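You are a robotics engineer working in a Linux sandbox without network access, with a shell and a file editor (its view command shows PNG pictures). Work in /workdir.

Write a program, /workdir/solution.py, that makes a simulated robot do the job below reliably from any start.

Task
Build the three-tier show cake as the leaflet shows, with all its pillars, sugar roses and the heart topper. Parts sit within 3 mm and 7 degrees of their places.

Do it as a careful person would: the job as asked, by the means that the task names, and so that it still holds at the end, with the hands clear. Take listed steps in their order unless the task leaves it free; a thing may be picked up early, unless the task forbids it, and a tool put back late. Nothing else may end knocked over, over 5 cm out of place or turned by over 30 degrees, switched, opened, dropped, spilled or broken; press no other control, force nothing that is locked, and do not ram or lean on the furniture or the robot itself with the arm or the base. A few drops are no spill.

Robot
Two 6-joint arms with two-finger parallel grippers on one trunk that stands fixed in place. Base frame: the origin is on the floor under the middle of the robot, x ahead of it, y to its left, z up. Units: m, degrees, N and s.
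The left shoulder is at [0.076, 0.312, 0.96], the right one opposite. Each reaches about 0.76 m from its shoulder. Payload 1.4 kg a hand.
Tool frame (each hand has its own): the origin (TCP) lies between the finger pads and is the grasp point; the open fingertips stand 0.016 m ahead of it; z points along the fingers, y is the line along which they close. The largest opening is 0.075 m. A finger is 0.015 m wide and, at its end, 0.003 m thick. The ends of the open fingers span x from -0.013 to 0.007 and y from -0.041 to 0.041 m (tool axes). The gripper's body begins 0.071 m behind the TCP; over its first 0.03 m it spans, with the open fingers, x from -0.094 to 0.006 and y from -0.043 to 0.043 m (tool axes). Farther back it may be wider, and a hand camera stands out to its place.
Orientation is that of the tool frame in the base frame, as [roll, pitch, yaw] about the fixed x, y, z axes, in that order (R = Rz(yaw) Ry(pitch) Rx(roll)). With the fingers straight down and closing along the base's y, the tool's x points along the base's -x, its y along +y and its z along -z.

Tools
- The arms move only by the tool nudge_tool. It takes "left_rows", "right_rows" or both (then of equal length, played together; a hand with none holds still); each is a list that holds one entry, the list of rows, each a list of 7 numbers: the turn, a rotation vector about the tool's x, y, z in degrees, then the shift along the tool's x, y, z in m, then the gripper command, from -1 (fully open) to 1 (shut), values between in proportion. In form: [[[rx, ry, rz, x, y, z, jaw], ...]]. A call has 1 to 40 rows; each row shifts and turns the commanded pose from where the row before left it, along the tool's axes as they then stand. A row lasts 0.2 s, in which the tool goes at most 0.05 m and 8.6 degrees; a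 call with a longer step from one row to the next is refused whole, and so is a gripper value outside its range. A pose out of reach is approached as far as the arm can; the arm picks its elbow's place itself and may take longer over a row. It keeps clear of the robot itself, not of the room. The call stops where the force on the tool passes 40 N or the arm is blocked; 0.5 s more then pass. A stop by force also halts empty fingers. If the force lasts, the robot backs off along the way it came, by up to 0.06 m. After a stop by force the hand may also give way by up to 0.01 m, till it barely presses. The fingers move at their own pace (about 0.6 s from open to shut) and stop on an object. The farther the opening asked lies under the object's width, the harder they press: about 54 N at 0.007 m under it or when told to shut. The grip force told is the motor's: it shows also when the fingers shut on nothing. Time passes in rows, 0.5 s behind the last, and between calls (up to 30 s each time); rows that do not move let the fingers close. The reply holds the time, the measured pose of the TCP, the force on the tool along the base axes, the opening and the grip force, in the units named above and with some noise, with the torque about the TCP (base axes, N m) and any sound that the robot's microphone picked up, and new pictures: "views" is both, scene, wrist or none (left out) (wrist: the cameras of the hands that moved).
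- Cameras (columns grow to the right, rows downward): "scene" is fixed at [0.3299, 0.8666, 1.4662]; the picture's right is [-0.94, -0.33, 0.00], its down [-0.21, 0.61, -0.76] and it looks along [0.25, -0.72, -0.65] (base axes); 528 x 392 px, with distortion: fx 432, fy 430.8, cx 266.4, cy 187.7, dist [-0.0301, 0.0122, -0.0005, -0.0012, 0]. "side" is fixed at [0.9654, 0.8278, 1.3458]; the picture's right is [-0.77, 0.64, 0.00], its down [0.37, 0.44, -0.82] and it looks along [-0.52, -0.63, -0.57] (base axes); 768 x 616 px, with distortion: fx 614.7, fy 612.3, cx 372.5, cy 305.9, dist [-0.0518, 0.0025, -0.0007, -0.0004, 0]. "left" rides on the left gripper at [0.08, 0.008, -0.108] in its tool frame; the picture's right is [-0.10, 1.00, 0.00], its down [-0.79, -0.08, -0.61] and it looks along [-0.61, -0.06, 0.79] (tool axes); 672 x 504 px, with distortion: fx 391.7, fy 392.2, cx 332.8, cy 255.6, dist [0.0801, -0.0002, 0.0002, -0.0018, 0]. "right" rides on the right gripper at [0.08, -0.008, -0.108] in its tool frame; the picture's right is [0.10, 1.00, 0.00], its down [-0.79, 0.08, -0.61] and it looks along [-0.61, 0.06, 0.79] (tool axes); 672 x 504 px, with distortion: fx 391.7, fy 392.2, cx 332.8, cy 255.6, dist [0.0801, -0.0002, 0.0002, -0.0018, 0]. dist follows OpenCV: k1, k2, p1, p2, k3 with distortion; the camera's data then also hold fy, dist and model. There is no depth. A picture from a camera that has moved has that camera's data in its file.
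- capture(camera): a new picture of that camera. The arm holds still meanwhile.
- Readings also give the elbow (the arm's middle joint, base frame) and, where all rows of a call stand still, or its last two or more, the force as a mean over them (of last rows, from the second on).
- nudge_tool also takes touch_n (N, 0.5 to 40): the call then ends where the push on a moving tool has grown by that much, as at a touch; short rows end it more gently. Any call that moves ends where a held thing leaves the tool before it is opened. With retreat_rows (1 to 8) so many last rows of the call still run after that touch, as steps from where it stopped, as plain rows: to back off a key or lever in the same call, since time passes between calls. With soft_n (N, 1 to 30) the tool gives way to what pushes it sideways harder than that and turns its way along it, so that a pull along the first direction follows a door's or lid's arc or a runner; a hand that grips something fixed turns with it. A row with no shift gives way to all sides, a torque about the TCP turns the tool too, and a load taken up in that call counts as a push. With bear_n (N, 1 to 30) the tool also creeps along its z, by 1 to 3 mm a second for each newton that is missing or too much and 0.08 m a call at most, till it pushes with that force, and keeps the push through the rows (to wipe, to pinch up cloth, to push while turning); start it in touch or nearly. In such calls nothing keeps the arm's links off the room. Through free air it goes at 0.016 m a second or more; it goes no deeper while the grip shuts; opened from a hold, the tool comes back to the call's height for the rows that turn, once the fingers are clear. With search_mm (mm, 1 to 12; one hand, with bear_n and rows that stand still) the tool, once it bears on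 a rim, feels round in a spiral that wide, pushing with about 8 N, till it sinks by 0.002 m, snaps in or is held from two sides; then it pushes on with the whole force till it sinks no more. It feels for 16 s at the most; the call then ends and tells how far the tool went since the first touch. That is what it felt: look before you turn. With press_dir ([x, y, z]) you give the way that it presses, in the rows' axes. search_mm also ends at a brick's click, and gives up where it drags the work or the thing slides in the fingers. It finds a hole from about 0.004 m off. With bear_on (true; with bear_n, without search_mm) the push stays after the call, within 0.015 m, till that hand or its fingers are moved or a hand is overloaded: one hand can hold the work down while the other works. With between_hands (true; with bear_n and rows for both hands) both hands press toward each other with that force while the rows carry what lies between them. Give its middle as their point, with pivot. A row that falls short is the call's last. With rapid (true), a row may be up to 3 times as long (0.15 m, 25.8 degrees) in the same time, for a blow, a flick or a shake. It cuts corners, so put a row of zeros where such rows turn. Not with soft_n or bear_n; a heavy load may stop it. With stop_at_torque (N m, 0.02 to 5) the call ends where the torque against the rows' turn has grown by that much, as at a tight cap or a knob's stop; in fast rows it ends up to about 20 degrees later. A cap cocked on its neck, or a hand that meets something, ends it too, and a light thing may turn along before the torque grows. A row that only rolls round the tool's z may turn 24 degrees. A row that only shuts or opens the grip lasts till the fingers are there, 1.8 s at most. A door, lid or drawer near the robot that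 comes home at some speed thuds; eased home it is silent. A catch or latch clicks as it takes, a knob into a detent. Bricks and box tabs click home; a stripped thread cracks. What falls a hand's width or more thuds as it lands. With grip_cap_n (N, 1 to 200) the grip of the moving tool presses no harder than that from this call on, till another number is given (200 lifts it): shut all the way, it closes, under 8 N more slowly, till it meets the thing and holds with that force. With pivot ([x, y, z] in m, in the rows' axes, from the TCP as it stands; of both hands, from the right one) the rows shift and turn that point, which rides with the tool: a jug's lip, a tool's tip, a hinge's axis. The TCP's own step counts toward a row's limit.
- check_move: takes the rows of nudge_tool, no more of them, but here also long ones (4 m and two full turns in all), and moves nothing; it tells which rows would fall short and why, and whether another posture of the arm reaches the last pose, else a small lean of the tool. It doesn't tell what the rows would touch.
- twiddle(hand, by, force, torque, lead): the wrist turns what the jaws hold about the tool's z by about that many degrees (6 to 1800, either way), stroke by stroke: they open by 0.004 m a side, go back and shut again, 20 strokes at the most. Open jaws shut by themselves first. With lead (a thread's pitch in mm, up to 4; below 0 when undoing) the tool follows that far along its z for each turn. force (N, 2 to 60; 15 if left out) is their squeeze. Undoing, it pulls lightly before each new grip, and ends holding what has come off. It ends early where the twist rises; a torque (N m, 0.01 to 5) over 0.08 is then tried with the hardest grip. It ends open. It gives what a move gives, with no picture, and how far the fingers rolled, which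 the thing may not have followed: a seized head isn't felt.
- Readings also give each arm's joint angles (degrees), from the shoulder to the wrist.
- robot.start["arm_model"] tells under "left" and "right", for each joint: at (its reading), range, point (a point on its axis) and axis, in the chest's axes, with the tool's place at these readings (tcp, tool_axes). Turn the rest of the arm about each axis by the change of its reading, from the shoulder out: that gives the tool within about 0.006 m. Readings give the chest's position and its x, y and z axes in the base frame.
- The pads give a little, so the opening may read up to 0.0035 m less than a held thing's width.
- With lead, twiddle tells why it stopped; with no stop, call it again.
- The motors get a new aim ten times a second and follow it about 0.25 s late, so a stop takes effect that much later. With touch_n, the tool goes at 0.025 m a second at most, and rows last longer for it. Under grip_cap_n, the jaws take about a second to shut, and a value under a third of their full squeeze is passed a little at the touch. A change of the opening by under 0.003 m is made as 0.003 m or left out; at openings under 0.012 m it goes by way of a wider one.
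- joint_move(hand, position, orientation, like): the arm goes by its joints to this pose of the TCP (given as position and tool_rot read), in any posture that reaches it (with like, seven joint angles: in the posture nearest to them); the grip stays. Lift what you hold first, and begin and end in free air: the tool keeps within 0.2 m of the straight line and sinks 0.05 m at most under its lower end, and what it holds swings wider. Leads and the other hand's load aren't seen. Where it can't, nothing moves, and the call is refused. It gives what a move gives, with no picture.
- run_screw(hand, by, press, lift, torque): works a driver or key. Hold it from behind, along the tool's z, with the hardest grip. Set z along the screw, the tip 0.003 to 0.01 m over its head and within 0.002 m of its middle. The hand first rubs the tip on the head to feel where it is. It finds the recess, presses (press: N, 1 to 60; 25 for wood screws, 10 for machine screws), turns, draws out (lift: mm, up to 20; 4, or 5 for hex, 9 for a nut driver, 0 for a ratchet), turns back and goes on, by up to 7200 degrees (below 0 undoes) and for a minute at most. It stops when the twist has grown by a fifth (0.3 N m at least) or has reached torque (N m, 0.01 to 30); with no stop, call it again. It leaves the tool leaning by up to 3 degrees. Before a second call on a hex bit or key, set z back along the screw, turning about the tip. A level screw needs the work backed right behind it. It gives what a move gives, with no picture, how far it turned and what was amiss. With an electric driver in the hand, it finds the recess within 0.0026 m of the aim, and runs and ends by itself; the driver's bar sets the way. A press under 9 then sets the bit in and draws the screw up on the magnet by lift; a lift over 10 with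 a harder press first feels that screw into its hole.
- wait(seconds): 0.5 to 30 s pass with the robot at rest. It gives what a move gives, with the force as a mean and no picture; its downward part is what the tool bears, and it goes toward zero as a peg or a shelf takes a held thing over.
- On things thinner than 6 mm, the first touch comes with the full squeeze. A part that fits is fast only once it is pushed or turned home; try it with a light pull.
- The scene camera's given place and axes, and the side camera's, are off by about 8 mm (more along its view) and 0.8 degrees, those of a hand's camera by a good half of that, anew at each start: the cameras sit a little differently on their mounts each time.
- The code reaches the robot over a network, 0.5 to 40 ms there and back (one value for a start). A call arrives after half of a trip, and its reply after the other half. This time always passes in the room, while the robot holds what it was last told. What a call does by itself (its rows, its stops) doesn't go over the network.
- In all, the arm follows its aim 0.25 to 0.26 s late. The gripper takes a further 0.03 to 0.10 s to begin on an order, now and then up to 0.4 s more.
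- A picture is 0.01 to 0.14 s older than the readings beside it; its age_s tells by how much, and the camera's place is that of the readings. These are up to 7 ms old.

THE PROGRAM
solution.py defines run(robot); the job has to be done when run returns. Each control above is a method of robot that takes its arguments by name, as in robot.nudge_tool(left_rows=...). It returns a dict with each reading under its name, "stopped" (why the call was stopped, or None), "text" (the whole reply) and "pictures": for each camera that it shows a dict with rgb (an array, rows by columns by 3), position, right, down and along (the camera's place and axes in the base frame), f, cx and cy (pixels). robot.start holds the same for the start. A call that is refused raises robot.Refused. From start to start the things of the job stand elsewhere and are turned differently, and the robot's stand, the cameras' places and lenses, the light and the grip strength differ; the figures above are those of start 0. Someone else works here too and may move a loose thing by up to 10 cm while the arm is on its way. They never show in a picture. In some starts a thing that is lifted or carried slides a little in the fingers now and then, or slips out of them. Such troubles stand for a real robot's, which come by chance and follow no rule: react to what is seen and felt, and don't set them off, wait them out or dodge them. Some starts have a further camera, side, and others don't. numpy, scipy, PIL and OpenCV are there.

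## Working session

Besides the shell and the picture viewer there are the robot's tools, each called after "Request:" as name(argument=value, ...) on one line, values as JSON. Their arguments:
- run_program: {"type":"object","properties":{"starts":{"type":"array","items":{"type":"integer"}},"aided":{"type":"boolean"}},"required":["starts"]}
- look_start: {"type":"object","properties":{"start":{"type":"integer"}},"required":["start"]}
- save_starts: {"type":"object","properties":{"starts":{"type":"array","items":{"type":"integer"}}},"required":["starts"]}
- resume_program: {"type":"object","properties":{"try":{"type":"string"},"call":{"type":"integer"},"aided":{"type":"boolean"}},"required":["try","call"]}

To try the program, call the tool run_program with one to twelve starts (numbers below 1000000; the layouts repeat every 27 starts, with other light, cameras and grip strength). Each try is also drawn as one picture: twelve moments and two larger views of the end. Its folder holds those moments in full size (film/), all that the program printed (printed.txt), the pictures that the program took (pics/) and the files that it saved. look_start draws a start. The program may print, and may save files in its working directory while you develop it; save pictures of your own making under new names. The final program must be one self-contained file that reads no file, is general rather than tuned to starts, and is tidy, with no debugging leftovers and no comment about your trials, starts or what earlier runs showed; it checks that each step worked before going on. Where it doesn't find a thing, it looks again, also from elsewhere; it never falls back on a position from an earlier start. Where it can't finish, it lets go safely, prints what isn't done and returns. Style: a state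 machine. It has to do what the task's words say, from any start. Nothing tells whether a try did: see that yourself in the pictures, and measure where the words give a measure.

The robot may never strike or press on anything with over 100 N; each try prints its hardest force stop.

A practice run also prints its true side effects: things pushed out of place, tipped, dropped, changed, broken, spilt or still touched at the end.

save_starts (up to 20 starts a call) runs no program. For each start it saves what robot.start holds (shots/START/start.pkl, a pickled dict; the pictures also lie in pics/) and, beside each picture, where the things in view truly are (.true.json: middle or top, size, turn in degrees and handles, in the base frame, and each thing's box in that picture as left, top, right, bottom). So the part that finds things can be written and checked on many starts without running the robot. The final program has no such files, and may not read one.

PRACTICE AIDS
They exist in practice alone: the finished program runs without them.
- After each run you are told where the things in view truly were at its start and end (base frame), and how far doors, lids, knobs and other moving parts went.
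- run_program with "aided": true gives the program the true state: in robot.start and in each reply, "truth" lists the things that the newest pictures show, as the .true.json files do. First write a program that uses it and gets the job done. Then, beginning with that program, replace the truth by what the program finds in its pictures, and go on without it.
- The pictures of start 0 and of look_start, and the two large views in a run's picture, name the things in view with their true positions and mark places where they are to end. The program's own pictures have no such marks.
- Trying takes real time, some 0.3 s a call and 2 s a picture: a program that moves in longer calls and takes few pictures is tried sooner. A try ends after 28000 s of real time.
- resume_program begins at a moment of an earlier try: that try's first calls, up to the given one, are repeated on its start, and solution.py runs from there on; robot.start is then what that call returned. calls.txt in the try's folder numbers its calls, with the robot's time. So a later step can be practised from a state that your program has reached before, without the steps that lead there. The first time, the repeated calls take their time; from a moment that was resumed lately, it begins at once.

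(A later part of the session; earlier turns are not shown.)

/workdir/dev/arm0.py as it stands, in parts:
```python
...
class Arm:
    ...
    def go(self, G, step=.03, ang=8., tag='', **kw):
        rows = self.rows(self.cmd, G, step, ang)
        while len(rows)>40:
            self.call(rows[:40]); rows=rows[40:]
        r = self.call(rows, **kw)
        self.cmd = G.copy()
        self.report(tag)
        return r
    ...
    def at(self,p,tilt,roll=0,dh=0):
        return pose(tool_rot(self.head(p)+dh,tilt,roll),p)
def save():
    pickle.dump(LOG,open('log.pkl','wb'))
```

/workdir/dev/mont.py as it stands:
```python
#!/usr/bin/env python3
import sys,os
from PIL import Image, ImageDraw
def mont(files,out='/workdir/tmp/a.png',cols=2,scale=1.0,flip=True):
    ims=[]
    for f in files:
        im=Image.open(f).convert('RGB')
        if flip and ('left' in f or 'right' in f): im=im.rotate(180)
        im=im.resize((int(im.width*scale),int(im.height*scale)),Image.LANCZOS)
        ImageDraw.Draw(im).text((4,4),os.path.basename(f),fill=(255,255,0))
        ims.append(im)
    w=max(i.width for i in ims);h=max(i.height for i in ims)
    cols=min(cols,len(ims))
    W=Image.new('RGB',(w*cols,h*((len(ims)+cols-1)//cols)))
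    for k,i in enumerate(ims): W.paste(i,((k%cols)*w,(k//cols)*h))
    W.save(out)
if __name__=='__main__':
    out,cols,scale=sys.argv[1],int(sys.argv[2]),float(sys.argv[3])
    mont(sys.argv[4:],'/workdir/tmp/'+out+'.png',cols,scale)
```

View /workdir/tmp/a.png

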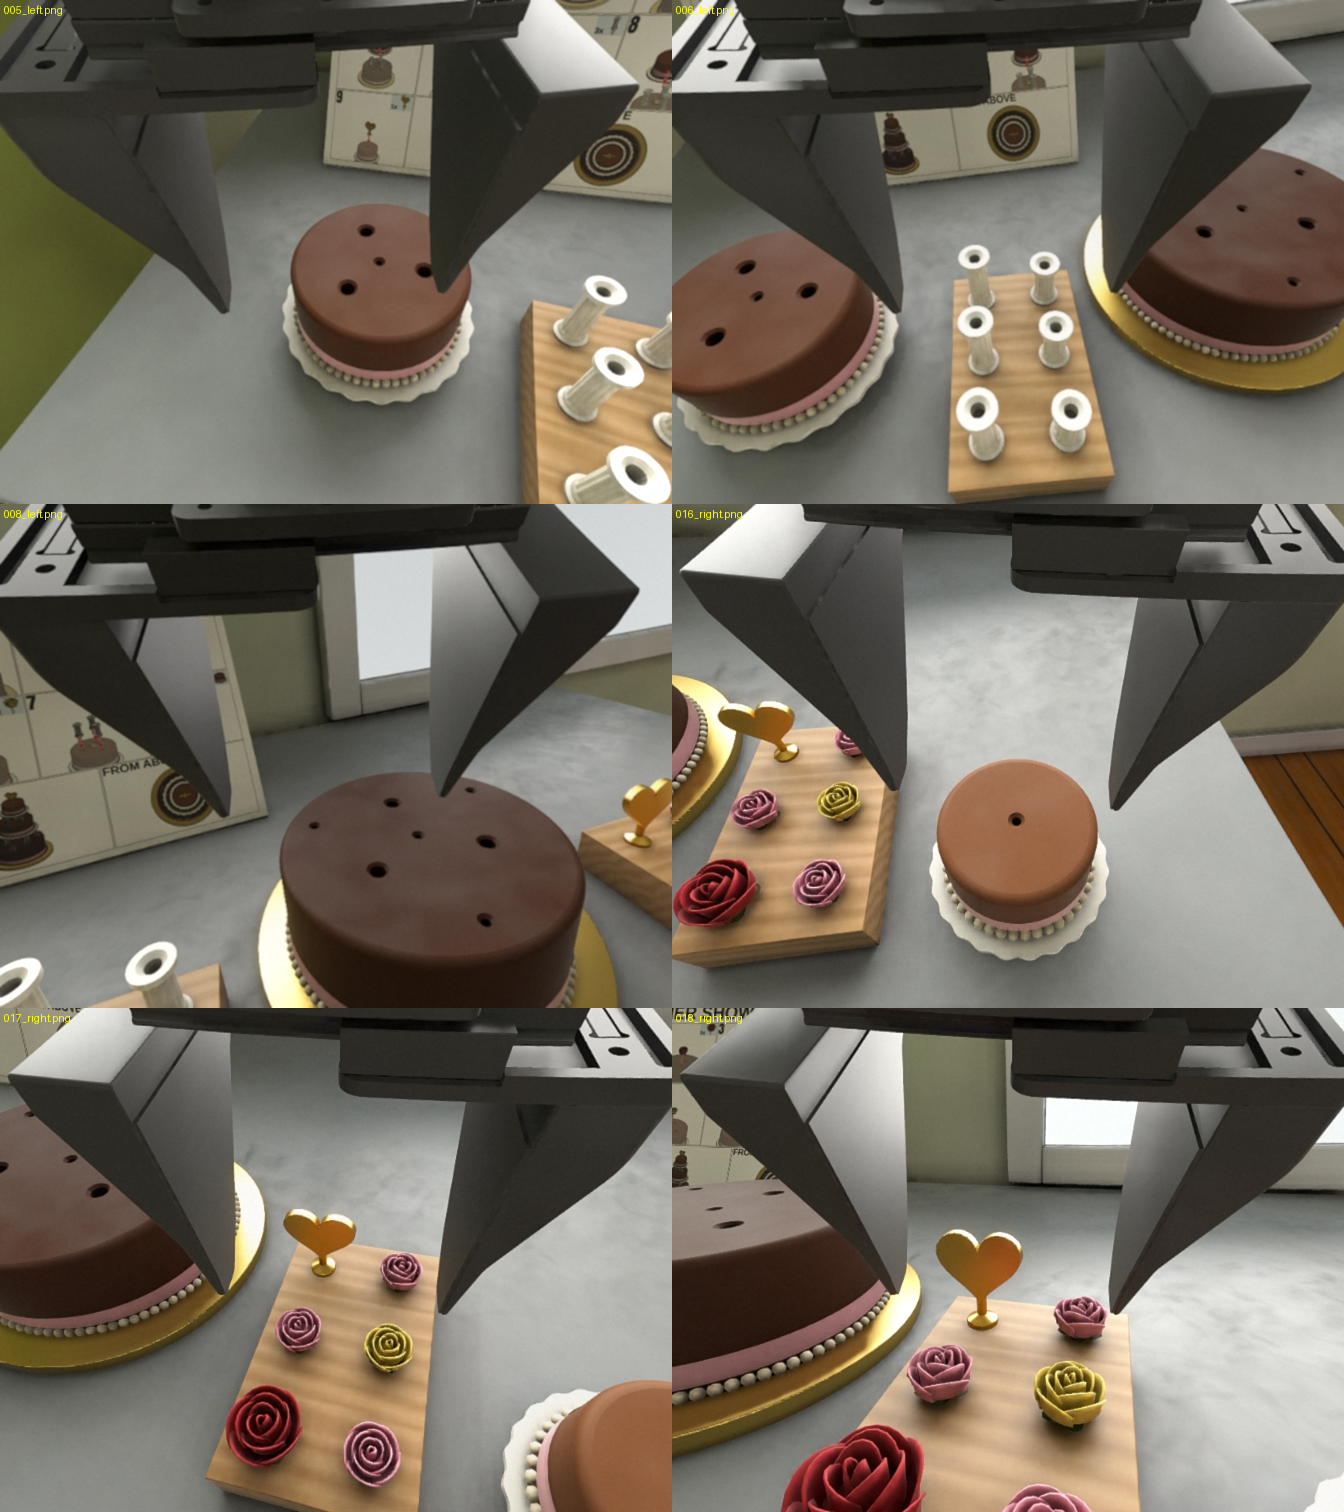

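View /workdir/tmp/b.png

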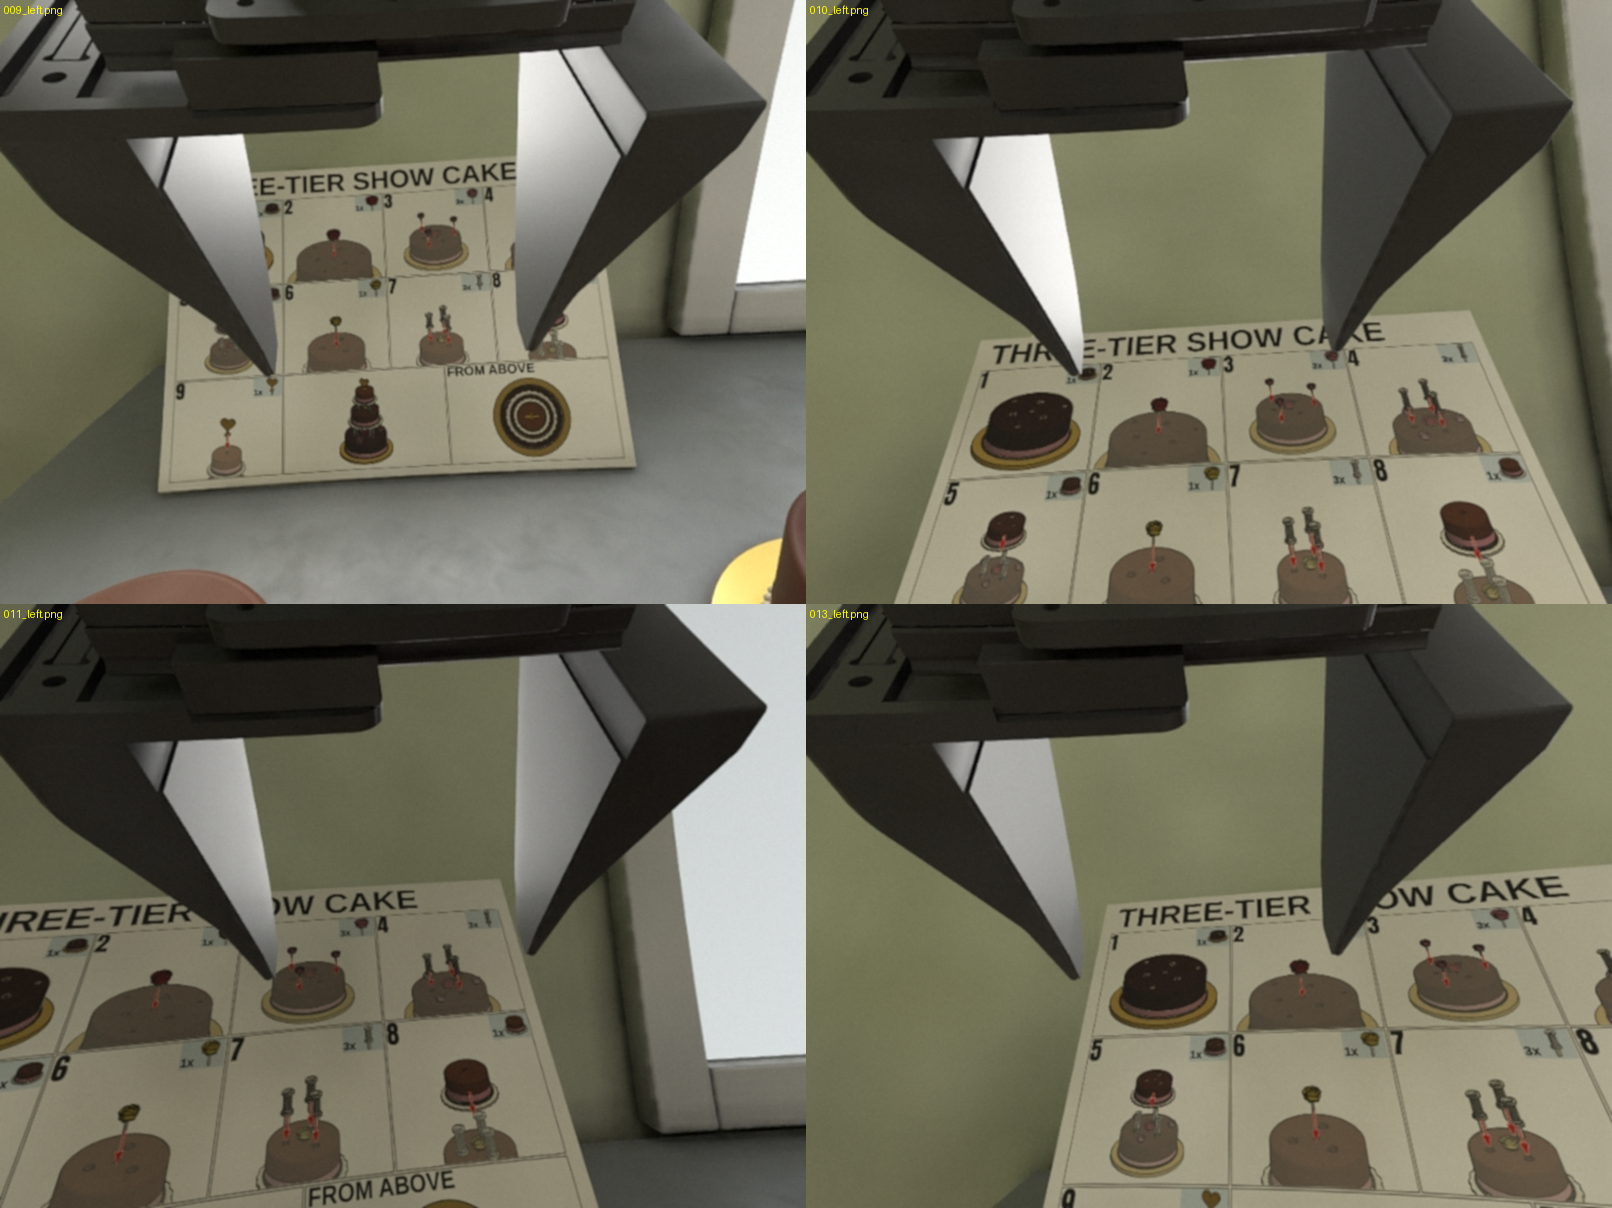

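```bash
cd /workdir; cat > dev/e2.py <<'EOF'
def run(robot):
    np.set_printoptions(suppress=True,linewidth=200)
    L=Arm(robot,'left'); R=Arm(robot,'right')
    L.go(L.at([.40,.42,1.0],20),tag='a')
    L.go(L.at([.66,.28,.92],35),tag='e',views='wrist')
    L.go(L.at([.74,.27,.86],50),tag='f',views='wrist')
    L.go(L.at([.77,.19,.85],65),tag='g',views='wrist')
    L.go(L.at([.78,.22,.93],70),tag='g',views='wrist')
    L.go(L.at([.66,.28,.95],45),tag='e')
    L.go(L.at([.55,.12,.93],45),tag='e')
    G=L.cmd.copy()
    for ax in range(3):
        for d in [1,1,1,1,1,-1,-1,-1,-1,-1,-1,-1,-1,3]:
            G[ax,3]+=d*.001
            L.go(G,tag=f's{ax}{d}')
    L.go(L.at([.40,.42,1.0],20),tag='a')
    L.go(L.at([.36,.42,.90],20),tag='a')
    L.go(L.at([.40,.42,.81],45),tag='low',views='wrist')
    L.go(L.at([.42,.42,.78],45),tag='low',views='wrist')
    L.go(L.at([.44,.42,.765],45),tag='low',views='wrist')
    R.go(R.at([.36,-.33,.92],10),tag='a',views='wrist')
    R.go(R.at([.36,-.33,.81],30),tag='a',views='wrist')
    R.go(R.at([.37,-.33,.77],45),tag='a',views='wrist')
    R.go(R.at([.37,-.33,.755],48),tag='a',views='wrist')
    R.go(R.at([.37,-.2,.78],48),tag='a',views='wrist')
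    save()
EOF
cat dev/kin.py dev/arm0.py dev/e2.py > solution.py
```

```text
(no output)
```

Request:
run_program(starts=[0])

```text
start 0: the program ran to its end; ended at 56 s after 59 calls; force stops 0; side effects: none; picture: runs/005_start0/film.png
truly, at the start (base frame, m): large dummy tier middle [0.609, 0.034, 0.783], turned -94.0 degrees; medium dummy tier middle [0.57, 0.42, 0.803], turned -61.0 degrees; small dummy tier middle [0.478, -0.335, 0.798], turned -43.0 degrees; long pillar middle [0.469, 0.271, 0.794], turned 87.0 degrees; short pillar middle [0.466, 0.215, 0.786], turned 87.0 degrees; long pillar middle [0.527, 0.268, 0.794], turned 87.0 degrees; short pillar middle [0.524, 0.212, 0.786], turned 87.0 degrees; long pillar middle [0.584, 0.265, 0.794], turned 87.0 degrees; short pillar middle [0.581, 0.209, 0.786], turned 87.0 degrees; pink sugar rose middle [0.472, -0.213, 0.774], turned -120.0 degrees; pink sugar rose middle [0.53, -0.157, 0.774], turned 140.0 degrees; pink sugar rose middle [0.588, -0.213, 0.774], turned -20.0 degrees; red sugar rose middle [0.472, -0.157, 0.778], turned 90.0 degrees; yellow sugar rose middle [0.53, -0.213, 0.774], turned -70.0 degrees; heart topper middle [0.588, -0.157, 0.793], turned -90.0 degrees; wooden riser middle [0.478, -0.335, 0.758], turned 112.0 degrees
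truly, at the end (base frame, m): large dummy tier middle [0.609, 0.034, 0.783], turned -94.0 degrees; medium dummy tier middle [0.57, 0.42, 0.803], turned -61.0 degrees; small dummy tier middle [0.478, -0.335, 0.798], turned -43.0 degrees; long pillar middle [0.469, 0.271, 0.794], turned 87.0 degrees; short pillar middle [0.466, 0.215, 0.786], turned 87.0 degrees; long pillar middle [0.527, 0.268, 0.794], turned 87.0 degrees; short pillar middle [0.524, 0.212, 0.786], turned 87.0 degrees; long pillar middle [0.584, 0.266, 0.794], turned 87.0 degrees; short pillar middle [0.581, 0.209, 0.786], turned 87.0 degrees; pink sugar rose middle [0.472, -0.213, 0.774], turned -120.0 degrees; pink sugar rose middle [0.53, -0.157, 0.774], turned 140.0 degrees; pink sugar rose middle [0.588, -0.213, 0.774], turned -20.0 degrees; red sugar rose middle [0.472, -0.157, 0.778], turned 90.0 degrees; yellow sugar rose middle [0.53, -0.213, 0.774], turned -70.0 degrees; heart topper middle [0.588, -0.157, 0.793], turned -90.0 degrees; wooden riser middle [0.57, 0.42, 0.758], turned 94.0 degrees
 -0.2, 1.4] gap 0.0749 q [20.2, 26.7, 0.0, 91.4, 16.8, 89.7, -0.1] stop None
  39.3 l s2-1 cmd [0.55 0.12 0.93] err [ 0.1 -0.4  2.7] rot [-0.2 -0.  -0.2] F [0.1, 0.1, 0.1] gap 0.0749 q [20.1, 26.7, 0.0, 91.4, 16.7, 89.7, -0.1] stop None
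  40.0 l s2-1 cmd [0.55  0.12  0.929] err [ 0.  -0.6  3.2] rot [-0.2 -0.1 -0.3] F [0.4, -0.3, 0.5] gap 0.0749 q [20.1, 26.7, 0.0, 91.5, 16.5, 89.7, -0.1] stop None
  40.7 l s2-1 cmd [0.55  0.12  0.928] err [-0.2 -1.7  3.8] rot [-0.2 -0.1 -0.4] F [0.7, 0.8, 0.9] gap 0.0749 q [20.3, 26.7, 0.0, 91.6, 16.4, 89.8, 0.0] stop None
  41.4 l s2-1 cmd [0.55  0.12  0.927] err [-0.4 -0.6  3.3] rot [-0.2 -0.1 -0.3] F [-0.2, -0.3, 1.3] gap 0.0749 q [20.2, 26.7, 0.0, 92.0, 16.1, 89.7, -0.1] stop None
  42.1 l s23 cmd [0.55 0.12 0.93] err [-0.2  0.3  0.3] rot [-0.2 -0.  -0.2] F [-2.4, 1.3, -1.2] gap 0.0749 q [20.1, 26.7, 0.0, 91.9, 16.3, 89.7, -0.1] stop None
  45.0 l a cmd [0.4  0.42 1.  ] err [-2.1 -0.9 -0.6] rot [ 0.1 -0.1  0.1] F [-4.4, -2.0, -3.3] gap 0.0749 q [-19.3, 9.9, 0.0, 89.3, 60.7, 90.2, 0.2] stop None
  46.4 l a cmd [0.36 0.42 0.9 ] err [ 0.6 -0.4  0.2] rot [ 0.   0.4 -0.1] F [1.6, 1.2, 1.8] gap 0.0749 q [-21.6, 5.6, 0.0, 117.0, 37.8, 90.3, 0.0] stop None
  47.7 l low cmd [0.4  0.42 0.81] err [1.1 1.1 2.6] rot [ 0.2 -0.   0. ] F [0.9, 1.1, 2.0] gap 0.0749 q [-19.5, 12.1, 0.0, 145.9, -23.2, 90.0, -0.1] stop None
  48.6 l low cmd [0.42 0.42 0.78] err [-2.  -1.1  2.2] rot [-0.   0.3  0. ] F [-3.5, -2.3, 1.9] gap 0.0749 q [-18.3, 21.8, 0.0, 143.2, -29.7, 90.2, 0.1] stop None
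  49.3 l low cmd [0.44  0.42  0.765] err [-1.6 -1.   1.5] rot [0.  0.1 0. ] F [-3.2, -1.0, 1.7] gap 0.0749 q [-17.4, 28.1, 0.0, 138.9, -31.8, 90.2, 0.1] stop None
  51.1 r a cmd [ 0.36 -0.33  0.92] err [-0.6 -0.4  1.3] rot [ 0.1 -0.2  0.1] F [1.5, -1.3, 2.3] gap 0.0749 q [-5.9, 7.7, 0.0, 108.8, 53.2, 89.8, -0.3] stop None
  52.4 r a cmd [ 0.36 -0.33  0.81] err [ 0.9 -0.8  2. ] rot [-0.3 -0.2 -0. ] F [1.2, 0.1, 1.8] gap 0.0749 q [-5.7, 5.2, 0.0, 144.5, 0.1, 90.2, -0.1] stop None
  53.4 r a cmd [ 0.37 -0.33  0.77] err [ 0.4 -2.1  0.8] rot [-0.2 -0.2 -0.5] F [0.9, 0.7, 4.1] gap 0.0749 q [-5.7, 17.1, 0.0, 159.3, -41.7, 90.4, 0.1] stop None
  54.1 r a cmd [ 0.37  -0.33   0.755] err [-0.7 -1.3  0.8] rot [-0.1  0.1 -0.3] F [1.8, 1.2, -2.9] gap 0.0749 q [-5.7, 24.7, 0.0, 161.8, -54.4, 90.2, 0.1] stop None
  55.7 r a cmd [ 0.37 -0.2   0.78] err [-2.2 -1.5 -2.2] rot [ 0.1  0.5 -0.3] F [-1.2, -2.2, -4.9] gap 0.0749 q [17.6, 17.1, 0.0, 158.6, -43.3, 89.8, 0.2] stop None
```

```bash
cd /workdir; cut -c1-175 runs/005_start0/printed.txt | sed -n 7,45p; cd runs/005_start0/pics; ls *.png | tr '\n' ' '; F=($(ls *.png | grep -v ^000)); ../../../dev/mont.py a 2 1.2 ${F[@]:0:4};  ../../../dev/mont.py b 2 1 ${F[5]} ${F[6]} ${F[8]} ${F[9]} ${F[10]} ${F[11]}
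```

```text
  12.0 l e cmd [0.55 0.12 0.93] err [ 0.3  0.2 -2.5] rot [-0.1  0.4 -0.3] F [0.0, 0.3, -0.3] gap 0.0749 q [20.0, 27.3, 0.0, 91.4, 16.7, 89.5, -0.2] stop None
  12.8 l s01 cmd [0.551 0.12  0.93 ] err [-0.6  0.3 -2.5] rot [ 0.   0.4 -0.3] F [1.2, -0.3, 0.5] gap 0.0749 q [20.0, 27.3, 0.0, 91.4, 16.7, 89.6, -0.2] stop None
  13.5 l s01 cmd [0.552 0.12  0.93 ] err [-1.4  0.4 -2.6] rot [ 0.   0.4 -0.3] F [-1.2, 0.0, 0.1] gap 0.0749 q [20.0, 27.3, 0.0, 91.4, 16.7, 89.5, -0.2] stop None
  14.2 l s01 cmd [0.553 0.12  0.93 ] err [-0.3 -0.3  0.3] rot [-0.1  0.  -0.3] F [-1.2, 0.8, -0.2] gap 0.0749 q [20.0, 27.4, 0.0, 90.8, 16.7, 89.6, -0.2] stop None
  14.9 l s01 cmd [0.554 0.12  0.93 ] err [-1.2 -0.3  0.4] rot [-0.1  0.  -0.3] F [-2.5, 1.2, 0.6] gap 0.0749 q [20.0, 27.4, 0.0, 90.8, 16.7, 89.6, -0.2] stop None
  15.6 l s01 cmd [0.555 0.12  0.93 ] err [-1.2 -0.9  1.4] rot [-0.2 -0.1 -0.3] F [-0.7, 1.2, 0.6] gap 0.0749 q [20.0, 27.5, 0.0, 90.5, 16.8, 89.6, -0.2] stop None
  16.3 l s0-1 cmd [0.554 0.12  0.93 ] err [-0.2 -0.9  1.4] rot [-0.2 -0.1 -0.3] F [-0.6, 1.2, 0.2] gap 0.0749 q [20.0, 27.5, 0.0, 90.5, 16.8, 89.6, -0.2] stop None
  17.1 l s0-1 cmd [0.553 0.12  0.93 ] err [ 0.5 -1.4  1.7] rot [-0.2 -0.2 -0.3] F [2.3, -0.8, 0.2] gap 0.0749 q [20.1, 27.4, 0.0, 90.6, 16.7, 89.6, -0.2] stop None
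  17.8 l s0-1 cmd [0.552 0.12  0.93 ] err [ 1.2 -1.   0.7] rot [-0.2 -0.  -0.3] F [1.1, -0.3, -0.6] gap 0.0749 q [20.0, 27.5, 0.0, 90.7, 16.7, 89.6, -0.2] stop None
  18.5 l s0-1 cmd [0.551 0.12  0.93 ] err [ 1.4 -0.8 -0.2] rot [-0.1  0.  -0.3] F [2.0, 0.6, 0.0] gap 0.0749 q [20.1, 27.4, 0.0, 90.9, 16.7, 89.6, -0.2] stop None
  19.2 l s0-1 cmd [0.55 0.12 0.93] err [ 0.7 -0.9 -1.5] rot [-0.1  0.2 -0.3] F [6.0, -1.1, -0.2] gap 0.0749 q [20.1, 27.3, 0.0, 91.3, 16.7, 89.7, -0.1] stop None
  19.9 l s0-1 cmd [0.549 0.12  0.93 ] err [ 0.1  0.1 -2.7] rot [ 0.   0.4 -0.3] F [2.8, -1.0, 0.9] gap 0.0749 q [20.1, 27.0, 0.0, 91.9, 16.5, 89.6, -0.2] stop None
  20.6 l s0-1 cmd [0.548 0.12  0.93 ] err [ 0.   0.  -2.9] rot [ 0.   0.4 -0.4] F [2.1, -0.2, 1.1] gap 0.0749 q [20.1, 26.9, 0.0, 92.2, 16.3, 89.6, -0.2] stop None
  21.3 l s0-1 cmd [0.547 0.12  0.93 ] err [ 0.2  0.2 -2.1] rot [-0.   0.3 -0.4] F [1.0, -0.6, 1.2] gap 0.0749 q [20.1, 26.6, 0.0, 92.4, 16.3, 89.6, -0.2] stop None
  22.1 l s03 cmd [0.55 0.12 0.93] err [-1.3  0.5 -0.5] rot [-0.2  0.2 -0.3] F [-3.7, 1.7, -1.7] gap 0.0749 q [20.1, 26.7, 0.0, 92.0, 16.4, 89.6, -0.2] stop None
  22.8 l s11 cmd [0.55  0.121 0.93 ] err [-1.2 -0.2 -0.1] rot [-0.2  0.1 -0.3] F [-0.3, -0.2, -0.7] gap 0.0749 q [20.0, 26.6, 0.0, 92.1, 16.4, 89.6, -0.2] stop None
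  23.5 l s11 cmd [0.55  0.122 0.93 ] err [-1.2 -1.3 -0.3] rot [-0.1  0.1 -0.3] F [0.1, -0.3, -0.5] gap 0.0749 q [20.0, 26.7, 0.0, 92.0, 16.4, 89.6, -0.2] stop None
  24.2 l s11 cmd [0.55  0.123 0.93 ] err [-0.8 -1.3 -0.4] rot [-0.2  0.2 -0.2] F [-0.9, 1.1, -0.5] gap 0.0749 q [19.9, 26.7, 0.0, 92.0, 16.4, 89.6, -0.2] stop None
  24.9 l s11 cmd [0.55  0.124 0.93 ] err [-0.5 -1.9  0. ] rot [-0.2  0.1 -0.1] F [-0.8, 0.1, 0.0] gap 0.0749 q [19.8, 26.6, 0.0, 92.0, 16.4, 89.5, -0.2] stop None
  25.7 l s11 cmd [0.55  0.125 0.93 ] err [-0.3 -2.1 -0.1] rot [-0.1  0.  -0.2] F [3.6, -0.4, 2.0] gap 0.0749 q [19.8, 26.6, 0.0, 92.1, 16.3, 89.6, -0.3] stop None
  26.4 l s1-1 cmd [0.55  0.124 0.93 ] err [-0.5 -1.6 -0.3] rot [-0.1  0.1 -0.2] F [-3.1, 1.6, -1.2] gap 0.0749 q [19.8, 26.7, 0.0, 92.0, 16.4, 89.6, -0.3] stop None
  27.1 l s1-1 cmd [0.55  0.123 0.93 ] err [-0.5 -0.5 -0.2] rot [-0.1  0.1 -0.2] F [-0.1, -0.1, -0.1] gap 0.0749 q [19.8, 26.7, 0.0, 92.0, 16.4, 89.6, -0.3] stop None
  27.8 l s1-1 cmd [0.55  0.122 0.93 ] err [-0.5  0.1  0. ] rot [-0.1  0.1 -0.2] F [-0.6, 0.3, 0.1] gap 0.0749 q [19.9, 26.7, 0.0, 92.0, 16.4, 89.6, -0.3] stop None
  28.5 l s1-1 cmd [0.55  0.121 0.93 ] err [-1.   0.3 -0.3] rot [-0.1  0.1 -0.3] F [-0.5, 0.9, 0.5] gap 0.0749 q [20.0, 26.7, 0.0, 92.0, 16.4, 89.6, -0.2] stop None
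  29.2 l s1-1 cmd [0.55 0.12 0.93] err [-1.1  0.3 -0.1] rot [-0.1  0.1 -0.3] F [-1.3, -0.2, -1.1] gap 0.0749 q [20.1, 26.7, 0.0, 92.0, 16.4, 89.7, -0.1] stop None
  29.9 l s1-1 cmd [0.55  0.119 0.93 ] err [-0.3  0.4  2. ] rot [-0.2 -0.  -0.3] F [-0.9, 0.3, 0.1] gap 0.0749 q [20.1, 26.7, 0.0, 91.6, 16.6, 89.7, -0.1] stop None
  30.7 l s1-1 cmd [0.55  0.118 0.93 ] err [-0.6  0.3  1.5] rot [-0.2 -0.  -0.4] F [-1.7, 1.6, 0.3] gap 0.0749 q [20.3, 26.7, 0.0, 91.6, 16.5, 89.8, -0.1] stop None
  31.4 l s1-1 cmd [0.55  0.117 0.93 ] err [-0.7  1.3  1.7] rot [-0.2 -0.  -0.4] F [-0.8, 1.3, -0.1] gap 0.0749 q [20.3, 26.7, 0.0, 91.6, 16.5, 89.7, -0.1] stop None
  32.1 l s13 cmd [0.55 0.12 0.93] err [-0.4 -0.8  1.5] rot [-0.2 -0.  -0.3] F [-0.4, -0.1, -0.6] gap 0.0749 q [20.1, 26.7, 0.0, 91.6, 16.5, 89.7, -0.1] stop None
  32.8 l s21 cmd [0.55  0.12  0.931] err [-0.3 -0.4  0.7] rot [-0.2 -0.  -0.2] F [-0.3, -0.3, -0.3] gap 0.0749 q [20.1, 26.7, 0.0, 91.6, 16.6, 89.7, -0.1] stop None
  33.5 l s21 cmd [0.55  0.12  0.932] err [-0.3 -0.4 -0.5] rot [-0.2 -0.  -0.2] F [0.8, -0.5, 0.4] gap 0.0749 q [20.1, 26.7, 0.0, 91.6, 16.6, 89.7, -0.1] stop None
  34.2 l s21 cmd [0.55  0.12  0.933] err [-0.8 -0.5 -1.7] rot [-0.1  0.1 -0.3] F [-1.2, -0.5, -0.8] gap 0.0749 q [20.1, 26.7, 0.0, 91.6, 16.8, 89.7, -0.1] stop None
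  35.0 l s21 cmd [0.55  0.12  0.934] err [-0.9  0.  -2.7] rot [-0.1  0.1 -0.3] F [-0.1, 0.7, -0.3] gap 0.0749 q [20.1, 26.7, 0.0, 91.6, 16.8, 89.7, -0.1] stop None
  35.7 l s21 cmd [0.55  0.12  0.935] err [-0.8 -0.1 -2.8] rot [-0.1  0.1 -0.2] F [-0.5, -0.2, -1.0] gap 0.0749 q [20.1, 26.7, 0.0, 91.4, 17.1, 89.7, -0.1] stop None
  36.4 l s2-1 cmd [0.55  0.12  0.934] err [-0.8 -0.1 -1.7] rot [-0.1  0.1 -0.2] F [-1.4, 0.7, -0.4] gap 0.0749 q [20.1, 26.7, 0.0, 91.4, 17.1, 89.7, -0.1] stop None
  37.1 l s2-1 cmd [0.55  0.12  0.933] err [-1.  -0.5 -1. ] rot [-0.1  0.1 -0.3] F [1.4, -0.3, 0.1] gap 0.0749 q [20.2, 26.7, 0.0, 91.4, 17.0, 89.8, -0.1] stop None
  37.8 l s2-1 cmd [0.55  0.12  0.932] err [-0.8 -0.1 -0.3] rot [-0.1  0.1 -0.3] F [-5.4, 2.4, -1.4] gap 0.0749 q [20.1, 26.8, 0.0, 91.4, 17.0, 89.7, -0.1] stop None
  38.5 l s2-1 cmd [0.55  0.12  0.931] err [-0.5 -0.5  1.2] rot [-0.1  0.  -0.3] F [2.7, -0.2, 1.4] gap 0.0749 q [20.2, 26.7, 0.0, 91.4, 16.8, 89.7, -0.1] stop None
  39.3 l s2-1 cmd [0.55 0.12 0.93] err [ 0.1 -0.4  2.7] rot [-0.2 -0.  -0.2] F [0.1, 0.1, 0.1] gap 0.0749 q [20.1, 26.7, 0.0, 91.4, 16.7, 89.7, -0.1] stop None
000_left.png 000_right.png 000_scene.png 000_side.png 002_left.png 003_left.png 005_left.png 006_left.png 060_left.png 061_left.png 062_left.png 063_right.png 065_right.png 066_right.png 067_right.png 068_right.png 
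```

View /workdir/tmp/a.png

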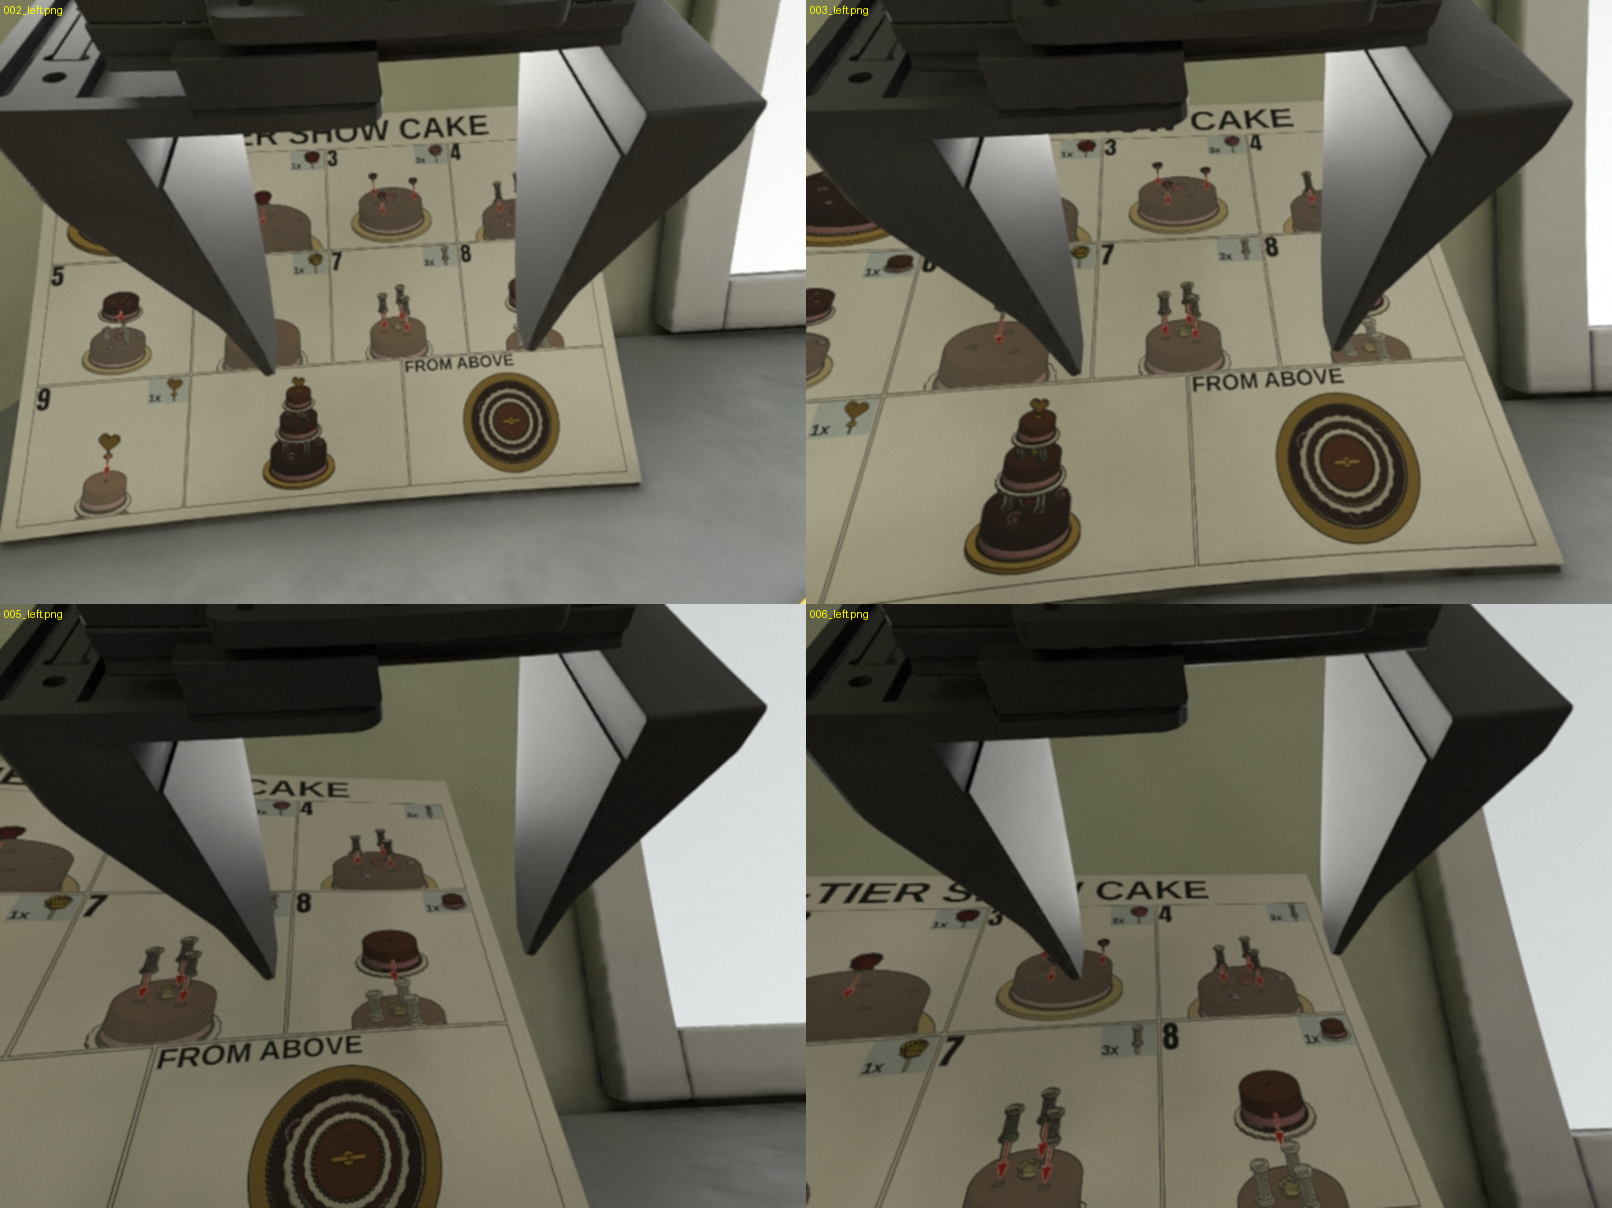

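View /workdir/tmp/b.png

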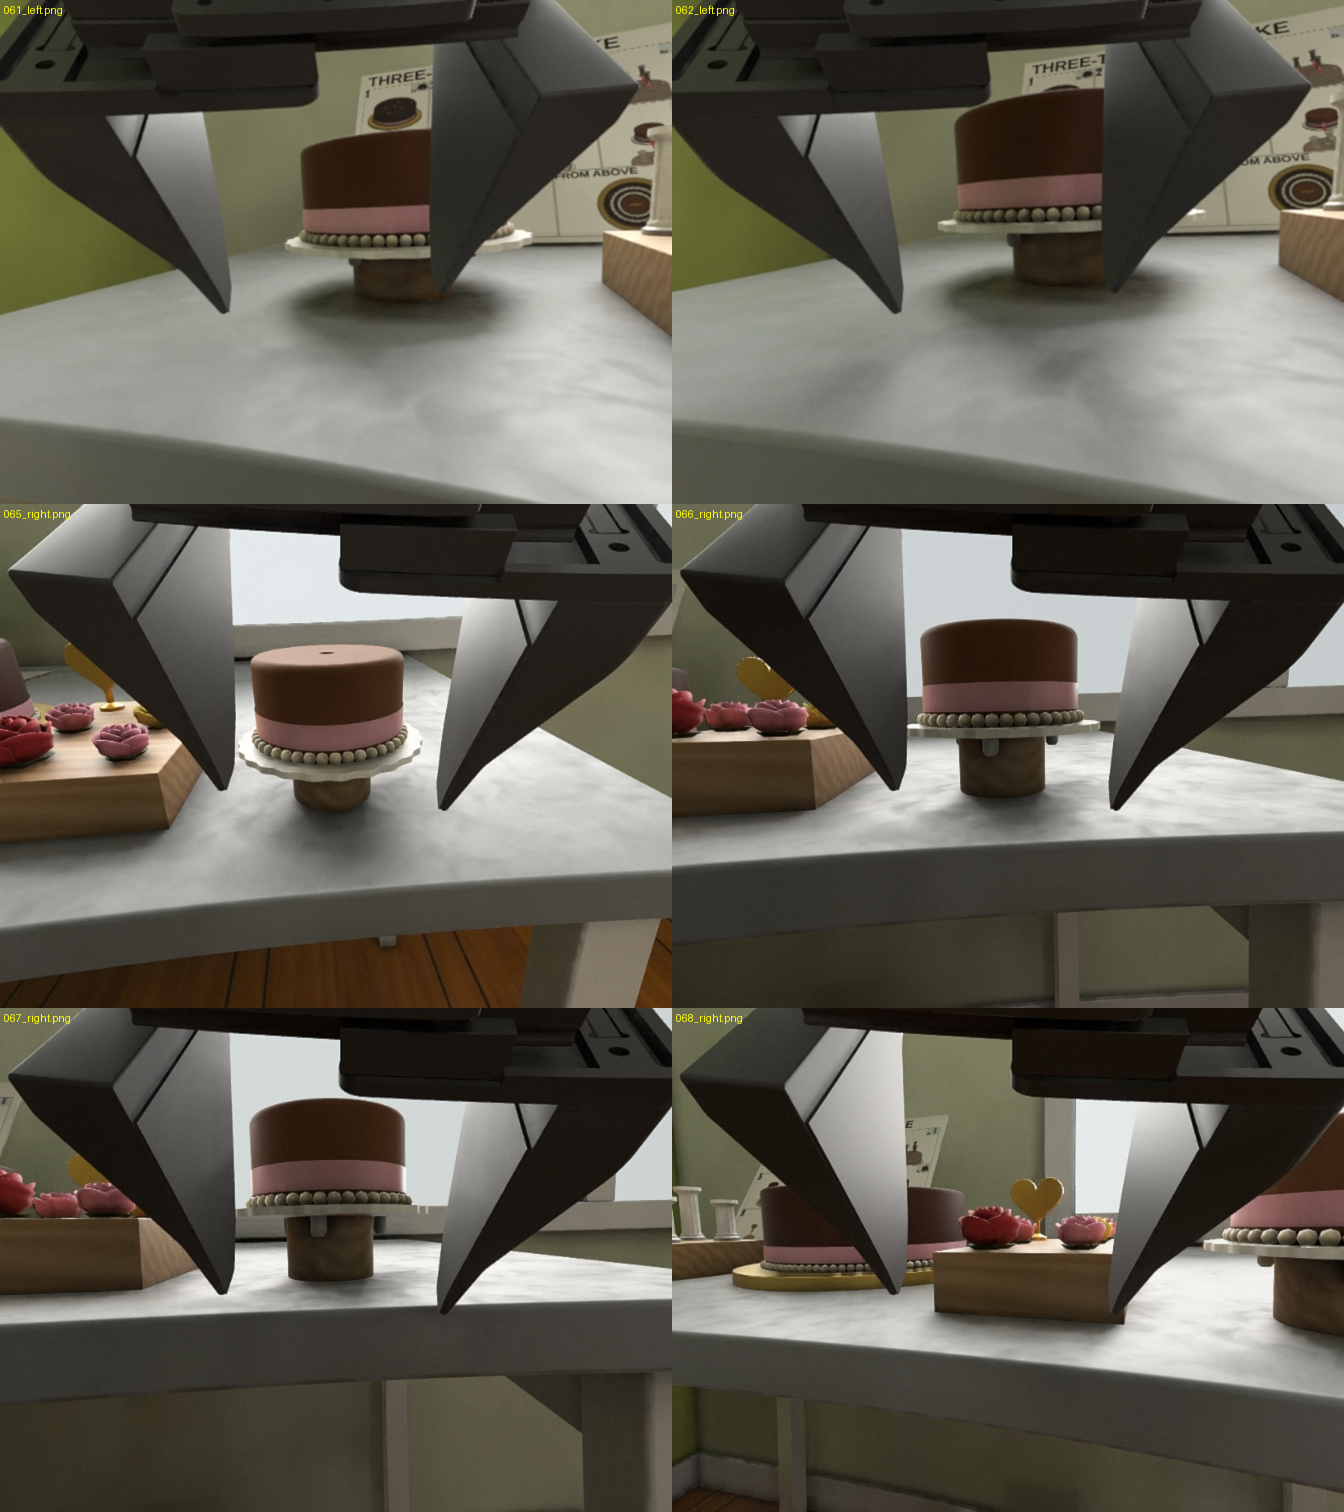

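```bash
cd /workdir
cat > dev/crop.py <<'EOF'
#!/usr/bin/env python3
# crop.py out cols zoom  file:x0,y0,x1,y1 ...   (coordinates in the upright picture)
import sys
from PIL import Image
out,cols,z=sys.argv[1],int(sys.argv[2]),float(sys.argv[3]); ims=[]
for a in sys.argv[4:]:
    f,b=a.split(':'); im=Image.open(f).convert('RGB')
    if 'left' in f or 'right' in f: im=im.rotate(180)
    im=im.crop([int(v) for v in b.split(',')]); ims.append(im.resize((int(im.width*z),int(im.height*z)),Image.BICUBIC))
w=max(i.width for i in ims);h=max(i.height for i in ims)
W=Image.new('RGB',(w*cols,h*((len(ims)+cols-1)//cols)))
for k,i in enumerate(ims): W.paste(i,((k%cols)*w,(k//cols)*h))
W.save('/workdir/tmp/'+out+'.png')
EOF
chmod +x dev/crop.py; dev/crop.py a 2 3.3 runs/005_start0/pics/066_right.png:225,100,445,300 runs/005_start0/pics/068_right.png:250,130,470,330 runs/004_start0/pics/008_left.png:290,260,510,460 runs/004_start0/pics/005_left.png:490,260,672,460
```

```text
(no output)
```

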